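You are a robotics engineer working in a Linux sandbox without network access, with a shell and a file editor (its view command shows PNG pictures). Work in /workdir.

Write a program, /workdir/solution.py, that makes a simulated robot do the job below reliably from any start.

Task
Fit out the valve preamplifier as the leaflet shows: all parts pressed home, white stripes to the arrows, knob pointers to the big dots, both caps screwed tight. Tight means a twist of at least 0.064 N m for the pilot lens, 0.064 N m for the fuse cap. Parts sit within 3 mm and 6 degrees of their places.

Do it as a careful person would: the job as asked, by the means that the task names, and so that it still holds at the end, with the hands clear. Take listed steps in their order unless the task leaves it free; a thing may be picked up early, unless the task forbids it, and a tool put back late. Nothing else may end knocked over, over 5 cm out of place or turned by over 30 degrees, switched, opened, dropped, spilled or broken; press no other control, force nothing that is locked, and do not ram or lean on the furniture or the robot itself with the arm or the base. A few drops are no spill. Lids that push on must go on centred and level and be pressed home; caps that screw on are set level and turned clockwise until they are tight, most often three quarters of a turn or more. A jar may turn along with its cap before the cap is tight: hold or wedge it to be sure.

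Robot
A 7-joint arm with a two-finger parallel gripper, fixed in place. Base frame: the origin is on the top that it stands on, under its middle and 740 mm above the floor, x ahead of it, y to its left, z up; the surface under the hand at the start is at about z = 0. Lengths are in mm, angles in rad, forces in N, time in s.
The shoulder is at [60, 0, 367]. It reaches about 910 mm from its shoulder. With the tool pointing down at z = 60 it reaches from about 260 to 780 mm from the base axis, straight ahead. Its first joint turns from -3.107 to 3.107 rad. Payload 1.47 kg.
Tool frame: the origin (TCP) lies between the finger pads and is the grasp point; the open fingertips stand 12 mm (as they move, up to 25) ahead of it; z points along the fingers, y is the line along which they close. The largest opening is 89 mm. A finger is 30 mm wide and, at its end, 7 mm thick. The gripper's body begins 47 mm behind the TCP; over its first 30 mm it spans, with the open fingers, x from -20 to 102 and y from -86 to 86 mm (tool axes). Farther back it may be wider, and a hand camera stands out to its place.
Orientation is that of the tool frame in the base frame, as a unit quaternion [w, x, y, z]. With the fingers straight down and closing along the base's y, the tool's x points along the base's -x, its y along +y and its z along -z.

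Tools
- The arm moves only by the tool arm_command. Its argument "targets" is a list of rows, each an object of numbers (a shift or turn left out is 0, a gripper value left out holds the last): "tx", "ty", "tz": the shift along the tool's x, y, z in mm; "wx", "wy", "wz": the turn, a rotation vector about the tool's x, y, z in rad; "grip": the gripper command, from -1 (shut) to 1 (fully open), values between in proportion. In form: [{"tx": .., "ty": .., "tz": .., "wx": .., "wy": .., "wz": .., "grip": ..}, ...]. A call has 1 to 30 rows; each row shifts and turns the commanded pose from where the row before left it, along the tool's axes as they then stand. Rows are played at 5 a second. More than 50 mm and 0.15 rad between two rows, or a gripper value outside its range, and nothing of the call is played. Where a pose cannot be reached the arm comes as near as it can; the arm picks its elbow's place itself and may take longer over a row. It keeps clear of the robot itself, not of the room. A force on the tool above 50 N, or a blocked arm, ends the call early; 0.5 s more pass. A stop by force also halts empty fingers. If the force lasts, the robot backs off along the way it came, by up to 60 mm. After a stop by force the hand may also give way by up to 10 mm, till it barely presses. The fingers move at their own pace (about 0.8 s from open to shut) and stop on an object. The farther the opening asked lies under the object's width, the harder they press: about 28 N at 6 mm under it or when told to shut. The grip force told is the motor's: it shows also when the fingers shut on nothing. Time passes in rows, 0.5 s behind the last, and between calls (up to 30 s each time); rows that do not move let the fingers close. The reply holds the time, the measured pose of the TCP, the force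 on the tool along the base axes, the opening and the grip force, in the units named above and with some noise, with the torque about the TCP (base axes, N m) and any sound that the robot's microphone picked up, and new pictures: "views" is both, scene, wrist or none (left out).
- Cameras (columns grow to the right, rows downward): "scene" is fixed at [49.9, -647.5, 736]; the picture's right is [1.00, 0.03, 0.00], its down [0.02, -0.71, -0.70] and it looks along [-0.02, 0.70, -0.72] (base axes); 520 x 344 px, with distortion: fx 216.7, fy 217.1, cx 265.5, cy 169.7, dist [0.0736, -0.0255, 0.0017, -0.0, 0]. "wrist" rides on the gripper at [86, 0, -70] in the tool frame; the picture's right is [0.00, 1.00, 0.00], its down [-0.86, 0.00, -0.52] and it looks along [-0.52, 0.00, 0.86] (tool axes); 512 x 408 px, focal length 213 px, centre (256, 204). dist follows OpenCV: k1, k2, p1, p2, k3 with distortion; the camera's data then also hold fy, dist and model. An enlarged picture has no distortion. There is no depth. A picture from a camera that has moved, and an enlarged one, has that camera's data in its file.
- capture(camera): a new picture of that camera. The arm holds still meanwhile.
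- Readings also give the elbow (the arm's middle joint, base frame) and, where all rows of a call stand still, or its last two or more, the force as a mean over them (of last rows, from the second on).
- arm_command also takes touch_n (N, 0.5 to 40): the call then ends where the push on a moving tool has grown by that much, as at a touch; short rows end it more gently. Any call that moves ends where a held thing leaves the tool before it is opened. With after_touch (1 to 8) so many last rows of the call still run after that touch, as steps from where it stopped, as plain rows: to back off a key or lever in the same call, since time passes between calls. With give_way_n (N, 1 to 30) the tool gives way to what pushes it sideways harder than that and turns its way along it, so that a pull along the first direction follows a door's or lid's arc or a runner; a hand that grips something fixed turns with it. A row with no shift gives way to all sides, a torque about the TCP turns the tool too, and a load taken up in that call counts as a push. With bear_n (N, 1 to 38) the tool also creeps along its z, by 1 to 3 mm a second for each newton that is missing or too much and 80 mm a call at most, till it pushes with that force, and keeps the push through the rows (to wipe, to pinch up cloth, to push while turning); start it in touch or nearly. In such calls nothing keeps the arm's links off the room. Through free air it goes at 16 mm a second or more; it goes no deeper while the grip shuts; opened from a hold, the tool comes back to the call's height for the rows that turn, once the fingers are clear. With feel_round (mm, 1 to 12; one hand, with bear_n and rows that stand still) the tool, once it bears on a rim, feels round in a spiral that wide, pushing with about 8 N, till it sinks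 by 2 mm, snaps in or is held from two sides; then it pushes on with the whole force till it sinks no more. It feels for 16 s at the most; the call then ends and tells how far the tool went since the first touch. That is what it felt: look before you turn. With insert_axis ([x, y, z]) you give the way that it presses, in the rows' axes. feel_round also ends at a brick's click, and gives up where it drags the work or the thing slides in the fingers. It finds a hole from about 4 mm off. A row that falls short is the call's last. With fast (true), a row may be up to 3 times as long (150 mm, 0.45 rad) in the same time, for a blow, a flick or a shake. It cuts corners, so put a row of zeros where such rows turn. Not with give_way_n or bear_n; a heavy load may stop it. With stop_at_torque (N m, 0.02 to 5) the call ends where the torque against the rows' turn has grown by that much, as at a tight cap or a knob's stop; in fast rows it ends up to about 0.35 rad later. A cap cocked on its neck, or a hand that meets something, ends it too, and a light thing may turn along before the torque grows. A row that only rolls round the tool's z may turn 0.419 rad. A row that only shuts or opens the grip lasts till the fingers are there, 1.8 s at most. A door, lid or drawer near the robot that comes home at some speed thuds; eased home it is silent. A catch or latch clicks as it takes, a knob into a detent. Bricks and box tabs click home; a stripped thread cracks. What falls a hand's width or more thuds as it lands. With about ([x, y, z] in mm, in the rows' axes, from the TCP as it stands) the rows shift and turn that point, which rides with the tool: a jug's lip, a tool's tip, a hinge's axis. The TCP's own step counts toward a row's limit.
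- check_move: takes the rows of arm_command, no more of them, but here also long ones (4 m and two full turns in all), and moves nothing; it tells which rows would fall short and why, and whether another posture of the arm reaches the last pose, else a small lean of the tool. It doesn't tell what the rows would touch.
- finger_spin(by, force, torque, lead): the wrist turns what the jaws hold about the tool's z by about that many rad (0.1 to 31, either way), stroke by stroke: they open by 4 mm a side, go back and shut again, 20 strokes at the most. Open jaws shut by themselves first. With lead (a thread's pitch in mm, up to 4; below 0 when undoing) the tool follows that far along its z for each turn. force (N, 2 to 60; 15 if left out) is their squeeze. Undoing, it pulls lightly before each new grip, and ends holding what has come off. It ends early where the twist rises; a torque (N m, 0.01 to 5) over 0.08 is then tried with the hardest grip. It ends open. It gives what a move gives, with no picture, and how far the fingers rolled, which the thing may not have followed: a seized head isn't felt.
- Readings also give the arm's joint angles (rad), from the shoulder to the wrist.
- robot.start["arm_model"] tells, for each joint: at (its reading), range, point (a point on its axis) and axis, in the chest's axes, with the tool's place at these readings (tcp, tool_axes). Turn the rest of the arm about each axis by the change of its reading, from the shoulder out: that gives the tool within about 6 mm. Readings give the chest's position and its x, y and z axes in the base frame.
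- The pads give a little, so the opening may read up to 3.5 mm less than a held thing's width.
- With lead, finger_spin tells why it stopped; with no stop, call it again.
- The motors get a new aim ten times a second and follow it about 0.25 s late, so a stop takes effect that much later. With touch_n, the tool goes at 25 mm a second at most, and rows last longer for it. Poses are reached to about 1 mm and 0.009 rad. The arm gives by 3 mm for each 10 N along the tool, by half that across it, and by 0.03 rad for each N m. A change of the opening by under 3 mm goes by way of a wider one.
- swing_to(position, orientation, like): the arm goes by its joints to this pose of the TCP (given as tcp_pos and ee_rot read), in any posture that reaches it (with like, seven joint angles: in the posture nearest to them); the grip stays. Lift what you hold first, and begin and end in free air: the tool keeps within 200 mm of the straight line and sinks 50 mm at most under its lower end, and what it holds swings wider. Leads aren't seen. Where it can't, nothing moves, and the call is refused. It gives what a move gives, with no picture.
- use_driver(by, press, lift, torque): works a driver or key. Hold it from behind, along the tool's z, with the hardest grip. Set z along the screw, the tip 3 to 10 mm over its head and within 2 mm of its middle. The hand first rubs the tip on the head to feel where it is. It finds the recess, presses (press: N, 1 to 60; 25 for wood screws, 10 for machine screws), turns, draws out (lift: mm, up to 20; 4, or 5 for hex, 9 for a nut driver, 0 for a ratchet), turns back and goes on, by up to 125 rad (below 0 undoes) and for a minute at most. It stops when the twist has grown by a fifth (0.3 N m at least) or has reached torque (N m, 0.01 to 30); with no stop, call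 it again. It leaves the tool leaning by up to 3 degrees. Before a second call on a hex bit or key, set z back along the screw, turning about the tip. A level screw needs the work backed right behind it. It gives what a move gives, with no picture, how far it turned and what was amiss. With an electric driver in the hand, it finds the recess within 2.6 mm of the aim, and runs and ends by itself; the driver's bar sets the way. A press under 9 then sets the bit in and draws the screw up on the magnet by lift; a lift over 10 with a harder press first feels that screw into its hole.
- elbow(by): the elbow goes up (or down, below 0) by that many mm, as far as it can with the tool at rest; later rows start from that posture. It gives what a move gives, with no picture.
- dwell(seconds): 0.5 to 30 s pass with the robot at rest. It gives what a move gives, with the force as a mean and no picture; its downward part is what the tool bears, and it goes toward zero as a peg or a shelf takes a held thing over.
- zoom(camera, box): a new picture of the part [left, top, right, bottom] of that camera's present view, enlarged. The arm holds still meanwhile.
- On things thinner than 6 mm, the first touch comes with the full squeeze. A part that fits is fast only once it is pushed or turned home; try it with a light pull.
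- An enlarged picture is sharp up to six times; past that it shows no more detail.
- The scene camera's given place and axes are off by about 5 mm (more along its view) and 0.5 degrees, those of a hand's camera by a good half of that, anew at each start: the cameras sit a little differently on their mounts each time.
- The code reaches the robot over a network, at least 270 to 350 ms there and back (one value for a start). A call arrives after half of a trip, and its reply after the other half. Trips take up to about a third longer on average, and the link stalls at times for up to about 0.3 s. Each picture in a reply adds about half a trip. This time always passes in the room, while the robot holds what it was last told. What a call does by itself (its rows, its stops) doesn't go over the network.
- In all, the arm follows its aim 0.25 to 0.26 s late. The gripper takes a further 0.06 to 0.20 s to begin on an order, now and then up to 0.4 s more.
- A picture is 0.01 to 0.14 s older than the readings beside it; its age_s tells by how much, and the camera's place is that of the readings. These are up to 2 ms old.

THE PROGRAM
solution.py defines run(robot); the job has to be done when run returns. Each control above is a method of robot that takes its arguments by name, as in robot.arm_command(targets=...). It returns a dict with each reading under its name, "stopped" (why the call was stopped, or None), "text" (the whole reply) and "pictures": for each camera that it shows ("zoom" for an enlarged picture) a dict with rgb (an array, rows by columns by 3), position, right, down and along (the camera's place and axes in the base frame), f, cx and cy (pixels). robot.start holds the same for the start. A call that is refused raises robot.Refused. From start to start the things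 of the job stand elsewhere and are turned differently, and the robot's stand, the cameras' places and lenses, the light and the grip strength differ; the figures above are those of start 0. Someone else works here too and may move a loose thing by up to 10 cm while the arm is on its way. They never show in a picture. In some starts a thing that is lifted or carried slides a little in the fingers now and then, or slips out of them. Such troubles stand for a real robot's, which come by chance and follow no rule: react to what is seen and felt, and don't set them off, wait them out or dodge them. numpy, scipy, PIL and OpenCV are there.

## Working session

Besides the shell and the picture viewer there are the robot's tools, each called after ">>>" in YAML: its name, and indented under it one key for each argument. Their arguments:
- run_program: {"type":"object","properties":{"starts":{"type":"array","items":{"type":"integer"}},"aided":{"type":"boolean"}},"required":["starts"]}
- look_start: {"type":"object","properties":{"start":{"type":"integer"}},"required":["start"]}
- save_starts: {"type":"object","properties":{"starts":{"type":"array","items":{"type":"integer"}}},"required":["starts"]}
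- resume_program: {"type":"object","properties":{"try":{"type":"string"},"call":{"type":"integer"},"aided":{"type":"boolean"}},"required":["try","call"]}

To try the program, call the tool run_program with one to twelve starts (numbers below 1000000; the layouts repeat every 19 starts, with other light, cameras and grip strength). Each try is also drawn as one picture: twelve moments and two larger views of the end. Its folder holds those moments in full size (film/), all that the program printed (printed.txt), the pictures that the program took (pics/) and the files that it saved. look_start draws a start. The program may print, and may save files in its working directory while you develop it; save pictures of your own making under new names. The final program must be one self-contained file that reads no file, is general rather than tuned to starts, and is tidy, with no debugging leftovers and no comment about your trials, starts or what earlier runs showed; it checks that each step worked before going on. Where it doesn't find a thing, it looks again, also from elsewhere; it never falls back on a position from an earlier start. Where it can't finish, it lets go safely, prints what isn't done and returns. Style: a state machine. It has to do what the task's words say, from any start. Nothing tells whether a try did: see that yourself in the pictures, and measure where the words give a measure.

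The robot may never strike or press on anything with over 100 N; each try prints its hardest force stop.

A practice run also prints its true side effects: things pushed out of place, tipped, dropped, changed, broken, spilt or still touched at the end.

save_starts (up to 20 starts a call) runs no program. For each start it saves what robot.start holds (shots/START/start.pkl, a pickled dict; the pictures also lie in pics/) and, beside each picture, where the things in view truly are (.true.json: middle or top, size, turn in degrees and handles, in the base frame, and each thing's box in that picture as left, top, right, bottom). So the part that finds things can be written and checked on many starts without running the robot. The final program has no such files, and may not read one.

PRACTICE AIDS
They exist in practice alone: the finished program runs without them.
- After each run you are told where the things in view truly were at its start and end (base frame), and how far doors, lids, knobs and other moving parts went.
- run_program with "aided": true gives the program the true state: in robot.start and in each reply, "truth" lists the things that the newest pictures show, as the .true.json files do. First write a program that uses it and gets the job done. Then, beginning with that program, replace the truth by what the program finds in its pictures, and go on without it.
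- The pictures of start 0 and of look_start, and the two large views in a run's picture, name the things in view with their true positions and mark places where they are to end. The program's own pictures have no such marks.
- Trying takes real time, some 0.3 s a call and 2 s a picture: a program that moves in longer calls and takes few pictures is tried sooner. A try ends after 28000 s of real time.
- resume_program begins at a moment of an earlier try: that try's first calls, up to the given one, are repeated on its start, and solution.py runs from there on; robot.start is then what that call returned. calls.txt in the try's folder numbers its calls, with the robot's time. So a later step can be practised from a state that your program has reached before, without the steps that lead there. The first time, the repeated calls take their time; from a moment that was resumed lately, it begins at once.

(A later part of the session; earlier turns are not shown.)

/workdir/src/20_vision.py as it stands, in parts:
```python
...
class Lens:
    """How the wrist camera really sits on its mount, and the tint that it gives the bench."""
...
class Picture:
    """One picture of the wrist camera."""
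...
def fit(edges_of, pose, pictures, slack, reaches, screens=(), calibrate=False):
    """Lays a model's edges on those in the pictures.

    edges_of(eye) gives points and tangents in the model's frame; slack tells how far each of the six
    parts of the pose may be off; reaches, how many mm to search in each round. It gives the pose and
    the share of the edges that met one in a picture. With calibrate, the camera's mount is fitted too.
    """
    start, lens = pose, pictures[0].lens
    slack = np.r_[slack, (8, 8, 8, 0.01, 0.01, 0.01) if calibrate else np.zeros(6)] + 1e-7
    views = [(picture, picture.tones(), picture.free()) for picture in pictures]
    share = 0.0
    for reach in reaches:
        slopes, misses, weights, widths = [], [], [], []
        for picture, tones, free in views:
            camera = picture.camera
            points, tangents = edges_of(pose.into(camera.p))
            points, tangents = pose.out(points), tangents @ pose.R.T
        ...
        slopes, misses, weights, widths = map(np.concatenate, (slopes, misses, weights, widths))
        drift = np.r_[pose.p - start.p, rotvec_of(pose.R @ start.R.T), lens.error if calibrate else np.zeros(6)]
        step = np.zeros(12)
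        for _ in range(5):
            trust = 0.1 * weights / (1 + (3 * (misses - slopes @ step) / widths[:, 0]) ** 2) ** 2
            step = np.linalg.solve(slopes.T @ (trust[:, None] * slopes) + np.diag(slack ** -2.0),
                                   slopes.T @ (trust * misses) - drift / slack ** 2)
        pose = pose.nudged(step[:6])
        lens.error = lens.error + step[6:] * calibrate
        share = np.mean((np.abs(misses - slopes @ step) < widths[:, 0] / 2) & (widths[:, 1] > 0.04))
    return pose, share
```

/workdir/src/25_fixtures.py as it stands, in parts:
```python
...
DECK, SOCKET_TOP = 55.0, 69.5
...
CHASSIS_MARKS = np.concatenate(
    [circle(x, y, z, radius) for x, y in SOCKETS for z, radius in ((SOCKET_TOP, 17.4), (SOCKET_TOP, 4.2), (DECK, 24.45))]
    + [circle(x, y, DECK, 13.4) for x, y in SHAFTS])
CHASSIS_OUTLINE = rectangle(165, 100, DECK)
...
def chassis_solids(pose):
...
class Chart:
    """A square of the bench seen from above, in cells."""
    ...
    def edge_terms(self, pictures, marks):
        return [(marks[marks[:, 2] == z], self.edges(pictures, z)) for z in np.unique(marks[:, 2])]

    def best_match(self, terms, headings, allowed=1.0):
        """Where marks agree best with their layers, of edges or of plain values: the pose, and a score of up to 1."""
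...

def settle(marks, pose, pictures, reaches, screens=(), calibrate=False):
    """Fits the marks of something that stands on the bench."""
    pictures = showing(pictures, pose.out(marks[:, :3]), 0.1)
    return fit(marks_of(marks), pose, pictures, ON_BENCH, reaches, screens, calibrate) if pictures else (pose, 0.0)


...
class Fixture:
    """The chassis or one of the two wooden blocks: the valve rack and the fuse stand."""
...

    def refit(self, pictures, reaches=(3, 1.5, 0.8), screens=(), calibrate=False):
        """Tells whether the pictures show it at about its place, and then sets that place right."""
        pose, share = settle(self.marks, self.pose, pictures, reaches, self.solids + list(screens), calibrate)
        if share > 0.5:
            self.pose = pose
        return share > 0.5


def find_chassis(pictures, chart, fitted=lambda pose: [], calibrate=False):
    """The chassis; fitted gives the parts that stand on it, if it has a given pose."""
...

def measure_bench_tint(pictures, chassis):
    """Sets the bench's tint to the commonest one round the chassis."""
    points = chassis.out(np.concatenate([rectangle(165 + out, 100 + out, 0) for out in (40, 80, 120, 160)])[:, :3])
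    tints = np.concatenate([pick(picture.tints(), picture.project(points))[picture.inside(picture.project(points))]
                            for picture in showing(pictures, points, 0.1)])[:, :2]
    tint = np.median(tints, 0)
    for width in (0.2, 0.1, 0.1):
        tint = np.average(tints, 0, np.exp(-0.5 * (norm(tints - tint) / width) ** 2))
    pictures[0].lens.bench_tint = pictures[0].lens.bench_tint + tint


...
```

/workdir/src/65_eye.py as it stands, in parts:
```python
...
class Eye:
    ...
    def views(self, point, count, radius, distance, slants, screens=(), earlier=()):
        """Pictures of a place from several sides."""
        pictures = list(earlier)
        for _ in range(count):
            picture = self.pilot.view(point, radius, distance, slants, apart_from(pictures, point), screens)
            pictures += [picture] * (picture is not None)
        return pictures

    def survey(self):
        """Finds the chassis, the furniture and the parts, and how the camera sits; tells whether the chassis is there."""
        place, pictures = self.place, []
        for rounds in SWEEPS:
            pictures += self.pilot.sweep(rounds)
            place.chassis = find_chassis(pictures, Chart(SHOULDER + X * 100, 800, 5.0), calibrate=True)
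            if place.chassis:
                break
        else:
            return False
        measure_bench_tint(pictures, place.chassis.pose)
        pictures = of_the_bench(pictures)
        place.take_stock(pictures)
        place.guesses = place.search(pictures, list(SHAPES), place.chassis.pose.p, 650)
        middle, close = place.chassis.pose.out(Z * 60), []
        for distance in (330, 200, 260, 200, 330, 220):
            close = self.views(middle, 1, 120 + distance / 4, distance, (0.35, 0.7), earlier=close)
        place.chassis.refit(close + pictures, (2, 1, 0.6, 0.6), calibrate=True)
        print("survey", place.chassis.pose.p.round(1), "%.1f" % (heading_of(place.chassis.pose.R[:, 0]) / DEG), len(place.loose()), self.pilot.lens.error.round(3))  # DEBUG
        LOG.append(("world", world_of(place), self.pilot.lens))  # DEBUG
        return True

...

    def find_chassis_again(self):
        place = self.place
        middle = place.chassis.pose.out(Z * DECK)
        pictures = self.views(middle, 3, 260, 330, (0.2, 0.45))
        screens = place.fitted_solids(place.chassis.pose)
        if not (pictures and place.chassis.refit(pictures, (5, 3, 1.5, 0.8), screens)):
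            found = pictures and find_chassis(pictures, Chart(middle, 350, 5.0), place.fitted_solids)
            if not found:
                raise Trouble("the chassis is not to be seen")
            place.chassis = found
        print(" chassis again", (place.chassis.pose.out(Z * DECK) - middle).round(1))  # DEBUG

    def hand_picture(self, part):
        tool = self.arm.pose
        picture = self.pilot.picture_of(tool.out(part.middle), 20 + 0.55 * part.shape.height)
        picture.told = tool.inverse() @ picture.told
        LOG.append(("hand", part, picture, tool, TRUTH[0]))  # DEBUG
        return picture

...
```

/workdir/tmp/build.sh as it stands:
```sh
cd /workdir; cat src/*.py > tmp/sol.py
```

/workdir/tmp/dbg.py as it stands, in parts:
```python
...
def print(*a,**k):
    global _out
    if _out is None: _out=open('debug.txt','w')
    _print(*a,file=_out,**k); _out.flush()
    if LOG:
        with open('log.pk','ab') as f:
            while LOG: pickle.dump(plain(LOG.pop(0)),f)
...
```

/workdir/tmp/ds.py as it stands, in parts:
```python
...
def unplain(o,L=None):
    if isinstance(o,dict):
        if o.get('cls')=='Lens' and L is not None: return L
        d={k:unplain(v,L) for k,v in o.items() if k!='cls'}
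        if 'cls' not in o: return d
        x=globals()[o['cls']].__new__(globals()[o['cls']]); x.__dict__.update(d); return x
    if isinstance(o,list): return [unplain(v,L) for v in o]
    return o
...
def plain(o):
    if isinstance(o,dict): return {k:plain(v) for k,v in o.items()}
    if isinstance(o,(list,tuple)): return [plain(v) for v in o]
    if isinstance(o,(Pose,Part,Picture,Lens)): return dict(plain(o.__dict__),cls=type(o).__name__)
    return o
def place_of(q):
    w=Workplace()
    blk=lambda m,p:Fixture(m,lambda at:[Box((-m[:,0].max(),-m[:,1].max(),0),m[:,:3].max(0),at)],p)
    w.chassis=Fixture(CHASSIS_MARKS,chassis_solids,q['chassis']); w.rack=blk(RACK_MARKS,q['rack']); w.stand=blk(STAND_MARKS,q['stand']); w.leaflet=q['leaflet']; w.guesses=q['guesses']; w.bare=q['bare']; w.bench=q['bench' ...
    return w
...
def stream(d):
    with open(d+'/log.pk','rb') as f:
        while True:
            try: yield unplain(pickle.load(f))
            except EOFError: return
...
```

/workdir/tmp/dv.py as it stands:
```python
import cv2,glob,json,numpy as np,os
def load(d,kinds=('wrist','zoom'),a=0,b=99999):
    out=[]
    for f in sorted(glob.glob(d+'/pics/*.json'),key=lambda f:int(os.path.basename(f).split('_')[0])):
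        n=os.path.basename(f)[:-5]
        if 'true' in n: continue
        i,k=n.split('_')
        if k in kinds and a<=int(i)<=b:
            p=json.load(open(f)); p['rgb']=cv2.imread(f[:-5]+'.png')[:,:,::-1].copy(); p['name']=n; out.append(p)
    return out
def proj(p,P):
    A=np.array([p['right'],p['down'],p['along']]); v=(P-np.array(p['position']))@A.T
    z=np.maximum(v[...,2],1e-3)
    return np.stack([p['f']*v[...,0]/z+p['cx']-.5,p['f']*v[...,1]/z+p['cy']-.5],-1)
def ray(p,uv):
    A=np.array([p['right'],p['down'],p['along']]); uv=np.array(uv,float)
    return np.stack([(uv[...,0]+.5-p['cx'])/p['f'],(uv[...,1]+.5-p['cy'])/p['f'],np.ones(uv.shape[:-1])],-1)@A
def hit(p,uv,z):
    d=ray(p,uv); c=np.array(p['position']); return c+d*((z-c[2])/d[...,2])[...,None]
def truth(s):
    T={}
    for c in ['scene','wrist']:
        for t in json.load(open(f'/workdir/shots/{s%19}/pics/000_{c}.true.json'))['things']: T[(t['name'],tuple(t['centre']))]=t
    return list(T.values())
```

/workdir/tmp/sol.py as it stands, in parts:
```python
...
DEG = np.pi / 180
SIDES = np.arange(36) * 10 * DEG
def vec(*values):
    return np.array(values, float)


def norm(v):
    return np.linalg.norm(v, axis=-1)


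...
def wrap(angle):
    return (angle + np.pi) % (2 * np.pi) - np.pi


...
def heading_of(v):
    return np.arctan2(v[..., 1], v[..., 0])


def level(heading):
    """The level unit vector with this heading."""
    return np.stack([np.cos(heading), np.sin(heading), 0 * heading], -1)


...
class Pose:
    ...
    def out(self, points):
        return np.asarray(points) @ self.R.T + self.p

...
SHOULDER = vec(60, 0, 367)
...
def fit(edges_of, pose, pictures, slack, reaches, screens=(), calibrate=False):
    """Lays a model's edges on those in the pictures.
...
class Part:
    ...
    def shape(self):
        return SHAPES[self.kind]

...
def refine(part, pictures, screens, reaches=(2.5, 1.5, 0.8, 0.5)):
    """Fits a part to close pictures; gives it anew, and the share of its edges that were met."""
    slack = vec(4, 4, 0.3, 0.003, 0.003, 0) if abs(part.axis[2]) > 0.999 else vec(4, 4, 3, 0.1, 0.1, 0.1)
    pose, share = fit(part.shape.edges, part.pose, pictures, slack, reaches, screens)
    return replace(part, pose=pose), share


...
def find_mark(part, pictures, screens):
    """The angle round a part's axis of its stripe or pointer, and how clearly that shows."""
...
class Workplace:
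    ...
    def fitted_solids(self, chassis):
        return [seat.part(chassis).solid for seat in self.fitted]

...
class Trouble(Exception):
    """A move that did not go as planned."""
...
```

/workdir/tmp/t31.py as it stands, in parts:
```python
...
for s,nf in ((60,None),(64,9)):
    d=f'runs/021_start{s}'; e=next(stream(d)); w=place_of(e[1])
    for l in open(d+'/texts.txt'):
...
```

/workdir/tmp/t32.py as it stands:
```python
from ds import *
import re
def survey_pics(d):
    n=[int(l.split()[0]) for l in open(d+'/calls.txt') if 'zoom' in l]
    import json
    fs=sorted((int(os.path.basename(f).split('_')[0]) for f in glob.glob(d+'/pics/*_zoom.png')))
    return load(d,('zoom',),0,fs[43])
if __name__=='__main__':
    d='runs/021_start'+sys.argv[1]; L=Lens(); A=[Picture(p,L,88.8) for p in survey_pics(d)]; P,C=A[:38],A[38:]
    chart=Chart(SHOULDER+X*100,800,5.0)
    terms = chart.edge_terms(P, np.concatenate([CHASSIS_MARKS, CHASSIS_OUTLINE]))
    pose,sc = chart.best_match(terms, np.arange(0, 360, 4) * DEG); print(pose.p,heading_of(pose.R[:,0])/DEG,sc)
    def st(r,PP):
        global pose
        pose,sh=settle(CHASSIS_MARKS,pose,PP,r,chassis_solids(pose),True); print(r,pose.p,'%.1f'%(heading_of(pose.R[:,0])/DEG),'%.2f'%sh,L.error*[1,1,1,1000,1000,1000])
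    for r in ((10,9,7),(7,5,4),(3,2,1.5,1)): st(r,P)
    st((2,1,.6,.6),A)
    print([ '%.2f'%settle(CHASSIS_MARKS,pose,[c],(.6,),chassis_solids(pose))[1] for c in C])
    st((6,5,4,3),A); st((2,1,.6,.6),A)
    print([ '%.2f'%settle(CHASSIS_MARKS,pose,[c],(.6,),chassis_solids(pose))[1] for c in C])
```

```bash
cd /workdir && export OMP_NUM_THREADS=1 OPENBLAS_NUM_THREADS=1 && python3 - <<'E'
s=open('src/25_fixtures.py').read()
a=s.index('    def refit(self'); b=s.index('def measure_bench_tint')
s=s[:a]+'''    def refit(self, pictures, reaches=(3, 1.5, 0.8), screens=()):
        """Tells whether the pictures show it at about its place, and then sets that place right."""
        pose, share = settle(self.marks, self.pose, pictures, reaches, self.solids + list(screens))
        if share > 0.6:
            self.pose = pose
        return share > 0.6


def spot_chassis(pictures, chart):
    """The chassis, to within a few mm, or what is most like it."""
    terms = chart.edge_terms(pictures, np.concatenate([CHASSIS_MARKS, CHASSIS_OUTLINE]))
    return Fixture(CHASSIS_MARKS, chassis_solids, chart.best_match(terms, np.arange(0, 360, 4) * DEG)[0])


def calibrate(chassis, pictures):
    """Fits the chassis and the camera's mount together, from several starts if need be; tells whether that went well."""
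    lens, fits = pictures[0].lens, []
    for error in [lens.error] + [np.r_[6 * level(side), 0, 0, 0] for side in SIDES[::4]]:
        lens.error, pose = error, chassis.pose
        for reaches, free in (((10, 7), False), ((7, 5, 4), True), ((3, 2, 1, 0.6, 0.6), True)):
            pose, share = settle(CHASSIS_MARKS, pose, pictures, reaches, chassis_solids(pose), free)
        fits.append((share, pose, lens.error))
        if share > 0.8:
            break
    share, chassis.pose, lens.error = max(fits, key=lambda found: found[0])
    print("calibrated", ["%.2f" % found[0] for found in fits], chassis.pose.p.round(1), (lens.error * vec(1, 1, 1, 1e3, 1e3, 1e3)).round(1))  # DEBUG
    return share > 0.5


'''+s[b:]
s=s.replace("def settle(marks, pose, pictures, reaches, screens=(), calibrate=False):","def settle(marks, pose, pictures, reaches, screens=(), mount_too=False):").replace("reaches, screens, calibrate) if pictures","reaches, screens, mount_too) if pictures")
open('src/25_fixtures.py','w').write(s)
s=open('src/20_vision.py').read()
s=s.replace("screens=(), calibrate=False):","screens=(), mount_too=False):").replace("With calibrate, the camera's mount is fitted too.","With mount_too, the camera's mount is fitted too.").replace("if calibrate else","if mount_too else").replace("step[6:] * calibrate","step[6:] * mount_too")
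open('src/20_vision.py','w').write(s)
s=open('src/65_eye.py').read()
s=s.replace('''            place.chassis = find_chassis(pictures, Chart(SHOULDER + X * 100, 800, 5.0), calibrate=True)
            if place.chassis:
                break
        else:
            return False
''','''            chassis = spot_chassis(pictures, Chart(SHOULDER + X * 100, 800, 5.0))
            if calibrate(chassis, pictures):
                break
        else:
            return False
        place.chassis = chassis
''').replace("        place.chassis.refit(close + pictures, (2, 1, 0.6, 0.6), calibrate=True)\n","        calibrate(chassis, close + pictures)\n")
a=s.index('    def find_chassis_again'); b=s.index('    def hand_picture')
s=s[:a]+'''    def find_chassis_again(self):
        place, middle = self.place, self.place.chassis.pose.out(Z * DECK)
        pictures = self.views(middle, 3, 260, 330, (0.2, 0.45))
        for find in (lambda: place.chassis, lambda: spot_chassis(pictures, Chart(middle, 350, 5.0))):
            chassis = find()
            if chassis.refit(pictures, (9, 6, 4, 3, 1.5, 0.8), place.fitted_solids(chassis.pose)):
                place.chassis = chassis
                print(" chassis again", (place.chassis.pose.out(Z * DECK) - middle).round(1))  # DEBUG
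                return
        raise Trouble("the chassis is not to be seen")

'''+s[b:]
open('src/65_eye.py','w').write(s)
E
sh tmp/build.sh; cat > tmp/t33.py <<'E'
from t32 import *
for s in sys.argv[1:]:
    d='runs/021_start'+s; L=Lens(); A=[Picture(p,L,88.8) for p in survey_pics(d)]; P,C=A[:38],A[38:]
    ch=spot_chassis(P,Chart(SHOULDER+X*100,800,5.0)); t0=time.time(); print(s); calibrate(ch,P); calibrate(ch,A); print('%.1fs'%(time.time()-t0))
E
python3 tmp/t33.py 65 57 58 59 61 > /tmp/o1 & python3 tmp/t33.py 62 63 64 67 60 > /tmp/o2; wait; cat /tmp/o1 /tmp/o2
```

```text
65
calibrated ['0.71', '0.65', '0.71', '0.96'] [ 461.9 -146.8    0. ] [ 0.6  4.9  3.2  4.4  1.9 -5.4]
calibrated ['0.96'] [ 461.8 -146.8    0. ] [ 0.3  4.9  3.4  4.6  2.7 -4.6]
5.2s
57
calibrated ['0.66', '0.48', '0.56', '0.59', '0.96'] [435.9 161.5   0. ] [-2.4  1.5  2.8 -0.7  2.6 -0.5]
calibrated ['0.96'] [435.9 161.5   0. ] [-2.1  1.3  2.6 -1.4  1.5 -0.6]
7.9s
58
calibrated ['0.96'] [275.9 390.5  -0. ] [ 1.1  1.3 -2.9 -0.8 -1.2  1.2]
calibrated ['0.95'] [275.9 390.4  -0. ] [ 1.2  0.9 -2.9 -1.7 -1.4  1.6]
2.2s
59
calibrated ['0.93'] [255.8 355.    0. ] [ 2.3 -2.4  2.4 -0.1  1.3 -0.5]
calibrated ['0.92'] [255.9 355.    0. ] [ 1.2 -3.2  2.4 -1.8  3.7  1.4]
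2.2s
61
calibrated ['0.95'] [275.5 388.9  -0. ] [ 1.  -0.7 -4.2 -2.2 -4.2 -1.5]
calibrated ['0.92'] [275.5 388.9  -0. ] [ 1.2 -0.1 -3.8 -0.4 -4.4 -2.1]
1.9s
62
calibrated ['0.69', '0.96'] [ 390.2 -275.8   -0. ] [ 1.4  2.1 -4.8  4.5  3.9  1.3]
calibrated ['0.95'] [ 390.2 -275.8   -0. ] [ 1.1  1.5 -5.   2.7  4.6  1.8]
4.2s
63
calibrated ['0.67', '0.66', '0.95'] [207.8 288.9   0. ] [ 2.7  1.8  1.5 -1.5 -0.2 -3.6]
calibrated ['0.95'] [207.8 289.    0. ] [ 2.   1.5  1.7 -2.   1.7 -2.7]
4.9s
64
calibrated ['0.78', '0.25', '0.27', '0.30', '0.64', '0.93'] [286.8 335.5  -0. ] [-4.1  2.1 -1.5  2.1  1.1 -2.4]
calibrated ['0.91'] [286.8 335.6   0. ] [-3.9  1.  -1.8 -0.6  0.5 -2.2]
7.1s
67
calibrated ['0.92'] [386.3 128.4  -0. ] [ 0.4 -0.4 -1.3 -2.2 -1.8 -3. ]
calibrated ['0.90'] [386.3 128.4  -0. ] [ 0.5 -0.7 -1.4 -3.  -2.  -3.1]
2.5s
60
calibrated ['0.65', '0.55', '0.29', '0.28', '0.29', '0.30', '0.51', '0.94'] [ 488.2 -177.2   -0. ] [-3.7 -0.9 -5.7  2.9  3.   0.7]
calibrated ['0.93'] [ 488.1 -177.3   -0. ] [-4.2 -1.5 -5.7  1.5  3.8  2.1]
6.6s
```

```bash
cd /workdir && export OMP_NUM_THREADS=1 OPENBLAS_NUM_THREADS=1 && cat > tmp/t33.py <<'E'
from t32 import *
for s in sys.argv[1:]:
    d='runs/021_start'+s; L=Lens(); A=[Picture(p,L,88.8) for p in survey_pics(d)]; P,C=A[:38],A[38:]
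    ch=spot_chassis(P,Chart(SHOULDER+X*100,800,5.0)); t0=time.time(); out=[]
    for seq in (((10,9,7),(7,5,4),(3,2,1,.6)),((16,14,12),(9,7,5),(3,2,1,.6))):
        o=''
        for error in [np.zeros(6)] + [np.r_[6 * level(side), 0, 0, 0] for side in SIDES[::6]]:
            L.error,pose=error,ch.pose
            for r in seq: pose,share=settle(CHASSIS_MARKS,pose,P,r,chassis_solids(pose),True)
            o+=' %.2f'%share
        out.append(o)
    print(s,*out,sep=' |')
E
python3 tmp/t33.py 65 57 58 59 61 > /tmp/o1 & python3 tmp/t33.py 62 63 64 67 60 > /tmp/o2; wait; cat /tmp/o1 /tmp/o2
```

```text
65 | 0.71 0.70 0.96 0.97 0.71 0.70 0.70 | 0.96 0.72 0.96 0.96 0.71 0.71 0.70
57 | 0.96 0.62 0.96 0.96 0.96 0.66 0.65 | 0.96 0.63 0.96 0.96 0.96 0.96 0.65
58 | 0.96 0.96 0.96 0.96 0.36 0.36 0.96 | 0.96 0.96 0.96 0.96 0.96 0.96 0.96
59 | 0.94 0.94 0.94 0.33 0.53 0.94 0.94 | 0.94 0.94 0.94 0.94 0.94 0.94 0.94
61 | 0.95 0.55 0.95 0.95 0.95 0.95 0.95 | 0.95 0.95 0.95 0.95 0.95 0.95 0.95
62 | 0.96 0.96 0.72 0.31 0.32 0.33 0.96 | 0.96 0.96 0.96 0.47 0.38 0.70 0.96
63 | 0.94 0.68 0.95 0.95 0.34 0.65 0.68 | 0.95 0.95 0.95 0.95 0.95 0.68 0.69
64 | 0.93 0.26 0.63 0.93 0.93 0.93 0.35 | 0.93 0.93 0.93 0.93 0.93 0.93 0.93
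67 | 0.92 0.92 0.92 0.92 0.92 0.92 0.64 | 0.92 0.92 0.92 0.92 0.92 0.92 0.92
60 | 0.94 0.61 0.28 0.29 0.94 0.94 0.94 | 0.94 0.94 0.64 0.94 0.94 0.94 0.94
```

```bash
cd /workdir && export OMP_NUM_THREADS=1 OPENBLAS_NUM_THREADS=1 && python3 - <<'E'
s=open('src/25_fixtures.py').read()
s=s.replace('''for side in SIDES[::4]]:''','''for side in SIDES[::6]]:''').replace('''        for reaches, free in (((10, 7), False), ((7, 5, 4), True), ((3, 2, 1, 0.6, 0.6), True)):
            pose, share = settle(CHASSIS_MARKS, pose, pictures, reaches, chassis_solids(pose), free)''','''        for reaches in ((16, 14, 12), (9, 7, 5), (3, 2, 1, 0.6, 0.6)):
            pose, share = settle(CHASSIS_MARKS, pose, pictures, reaches, chassis_solids(pose), mount_too=True)''').replace("if share > 0.8:\n            break","if share > 0.85:\n            break")
open('src/25_fixtures.py','w').write(s)
E
sh tmp/build.sh; cat > tmp/t34.py <<'E'
from ds import *
# collect mark cases
def true_of(part,T):
    T=[t for t in T or [] if 'centre' in t and abs(max(t['size'])-max(part.shape.height,2*part.shape.radius))<2.6 and norm(t['centre']-part.middle)<8]
    return T[0] if T else None
if __name__=='__main__':
  for s in (57,58,59,60,61,62,63,64,67):
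    out=[]; cur=None
    for e in stream(f'runs/021_start{s}'):
        if e[0]=='world': w=place_of(e[1])
        if e[0]=='hover': cur=dict(part=e[1],pics=e[2],t=true_of(e[1],e[3]),hand=[],seated=None,s=s); out+=[cur]*bool(e[1].shape.mark)
        if e[0]=='hand': cur['hand'].append((e[1],e[2],e[3],true_of(replace(e[1],pose=e[3]@e[1].pose),e[4])))
        if e[0]=='seated': cur['seated']=(e[1],e[2],true_of(e[1],e[3]))
    for k,c in enumerate(out): pickle.dump(plain(c),open(f'/tmp/case_{s}_{k}.pk','wb'))
    print(s,len(out))
E
python3 tmp/t34.py; cat > tmp/t35.py <<'E'
from ds import *
def cases(pat='*'):
    for f in sorted(glob.glob(f'/tmp/case_{pat}.pk')): yield unplain(pickle.load(open(f,'rb')))
def yaw_true(part,t): return wrap((t['yaw']+(90 if 'knob' in part.kind else -90))*DEG-heading_of(part.pose.R[:,0]))
def aligned(part,pic): return replace(part,pose=fit(part.shape.edges,part.pose,[pic],vec(1,1,1,.002,.002,0),(1,.6,.4))[0])
if __name__=='__main__':
  rows=[]
  for c in cases():
    part=c['part']
    if not part.stands or not c['t']: continue
    y=yaw_true(part,c['t']); pj=refine(part,c['pics'],[],(1,.5))[0]
    r=[-y,find_mark(pj,c['pics'],[])[0]-y]
    per=[find_mark(aligned(part,p),[p],[]) for p in c['pics']]
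    a=np.array([wrap(x[0]-y) for x in per]); wgt=np.array([x[1] for x in per])*(abs(a)<.3); r.append(np.sum(a*wgt**2)/(np.sum(wgt**2)+1e-9))
    hs=[]
    for hp,pic,tool,t in c['hand'][:2]:
        an,cl=find_mark(aligned(hp,pic),[pic],[]); hs.append(wrap(an-y)/DEG if cl>.25 else np.nan)
    rows.append((part.kind,np.r_[np.array(r)/DEG,(hs+[np.nan]*2)[:2]]))
    if abs(r[0])>2.5*DEG: print(c['s'],part.kind,rows[-1][1],a/DEG,wgt)
  for k in ('knob','valve','rect','transf'):
    A=np.array([r for n,r in rows if k in n]); print(k,len(A),'rms',np.sqrt(np.nanmean(A**2,0)),'max',np.nanmax(abs(A),0),np.isfinite(A).sum(0))
E
python3 tmp/t35.py
```

```text
57 4
58 12
59 13
60 12
61 14
62 18
63 26
64 16
67 16
58 black knob [ 4.58  2.51  0.95 -4.78 -4.6 ] [ 1.33  2.89 -1.16] [0.53 0.77 0.77]
61 red knob [ 4.38  0.89  0.52 -0.55   nan] [-2.13  3.05 -1.97] [0.35 0.77 0.69]
62 rectifier [3.18 3.01 1.49  nan  nan] [1.49 3.18 3.18] [0.41 0.   0.  ]
63 input transformer [2.67 3.32 1.7   nan  nan] [2.67 2.67 1.7  2.67] [0.   0.   0.66 0.  ]
67 input transformer [-3.54 -3.25 -3.18   nan   nan] [  -3.54 -104.76   -3.54   -3.18   -3.54   -3.54] [0.   0.   0.   0.13 0.   0.  ]
knob 34 rms [1.73 1.48 1.16 3.27 3.18] max [ 4.58  2.83  1.97 12.28  6.07] [34 34 34 29 25]
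valve 31 rms [0.96 0.91 0.9  1.67 2.  ] max [1.9  2.06 2.04 3.22 3.46] [31 31 31  9  9]
rect 9 rms [1.46 1.37 1.02  nan  nan] max [3.18 3.01 1.57  nan  nan] [9 9 9 0 0]
transf 18 rms [1.65 1.69 1.32 0.32 0.95] max [3.54 3.32 3.18 0.32 0.95] [18 18 18  1  1]/workdir/tmp/t35.py:21: RuntimeWarning: Mean of empty slice
  A=np.array([r for n,r in rows if k in n]); print(k,len(A),'rms',np.sqrt(np.nanmean(A**2,0)),'max',np.nanmax(abs(A),0),np.isfinite(A).sum(0))
/workdir/tmp/t35.py:21: RuntimeWarning: All-NaN slice encountered
  A=np.array([r for n,r in rows if k in n]); print(k,len(A),'rms',np.sqrt(np.nanmean(A**2,0)),'max',np.nanmax(abs(A),0),np.isfinite(A).sum(0))
```

```bash
cd /workdir; wc -l src/*; ls tmp runs | head -120
```

```text
   125 src/00_head.py
   151 src/10_arm.py
   117 src/15_solids.py
   199 src/20_vision.py
   210 src/25_fixtures.py
   143 src/30_parts.py
   176 src/35_finding.py
   149 src/45_workplace.py
   192 src/50_grips.py
   134 src/60_pilot.py
   157 src/65_eye.py
   283 src/70_job.py
  2036 total
runs:
002_start2
003_start2
004_start2
005_start21
005_start3
006_start3
007_start0
007_start3
007_start6
008_start1
008_start10
008_start2
008_start4
008_start5
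008_start7
008_start8
008_start9
009_start3
010_start3
011_start3
012_start3
013_start19
013_start20
013_start21
013_start22
013_start23
013_start24
013_start25
013_start26
013_start27
013_start28
014_start29
014_start30
014_start31
014_start32
014_start33
014_start34
014_start35
014_start36
014_start37
015_start38
015_start41
015_start43
015_start46
015_start53
015_start55
016_start38
017_start8
018_start1
018_start3
019_start1
019_start3
020_start1
021_start57
021_start58
021_start59
021_start60
021_start61
021_start62
021_start63
021_start64
021_start65
021_start67

tmp:
a.png
a38.png
a41.png
a43.png
a46.png
a53.png
a55.png
b.png
build.sh
cal19.pk
cal20.pk
cal21.pk
cal22.pk
cal23.pk
cal24.pk
cal25.pk
cal26.pk
cal27.pk
cal28.pk
cal29.pk
cal30.pk
cal31.pk
cal32.pk
cal33.pk
cal34.pk
cal35.pk
cal36.pk
cal37.pk
dbg.py
ds.py
dv.py
e1.py
e2.py
e3.py
e4.py
e5.py
e6.py
e8.py
exp2.py
explib.py
fix19.pk
fix20.pk
fix21.pk
fix22.pk
fix23.pk
fix24.pk
fix25.pk
fix26.pk
fix27.pk
fix28.pk
fix29.pk
fix30.pk
fix31.pk
fix32.pk
```

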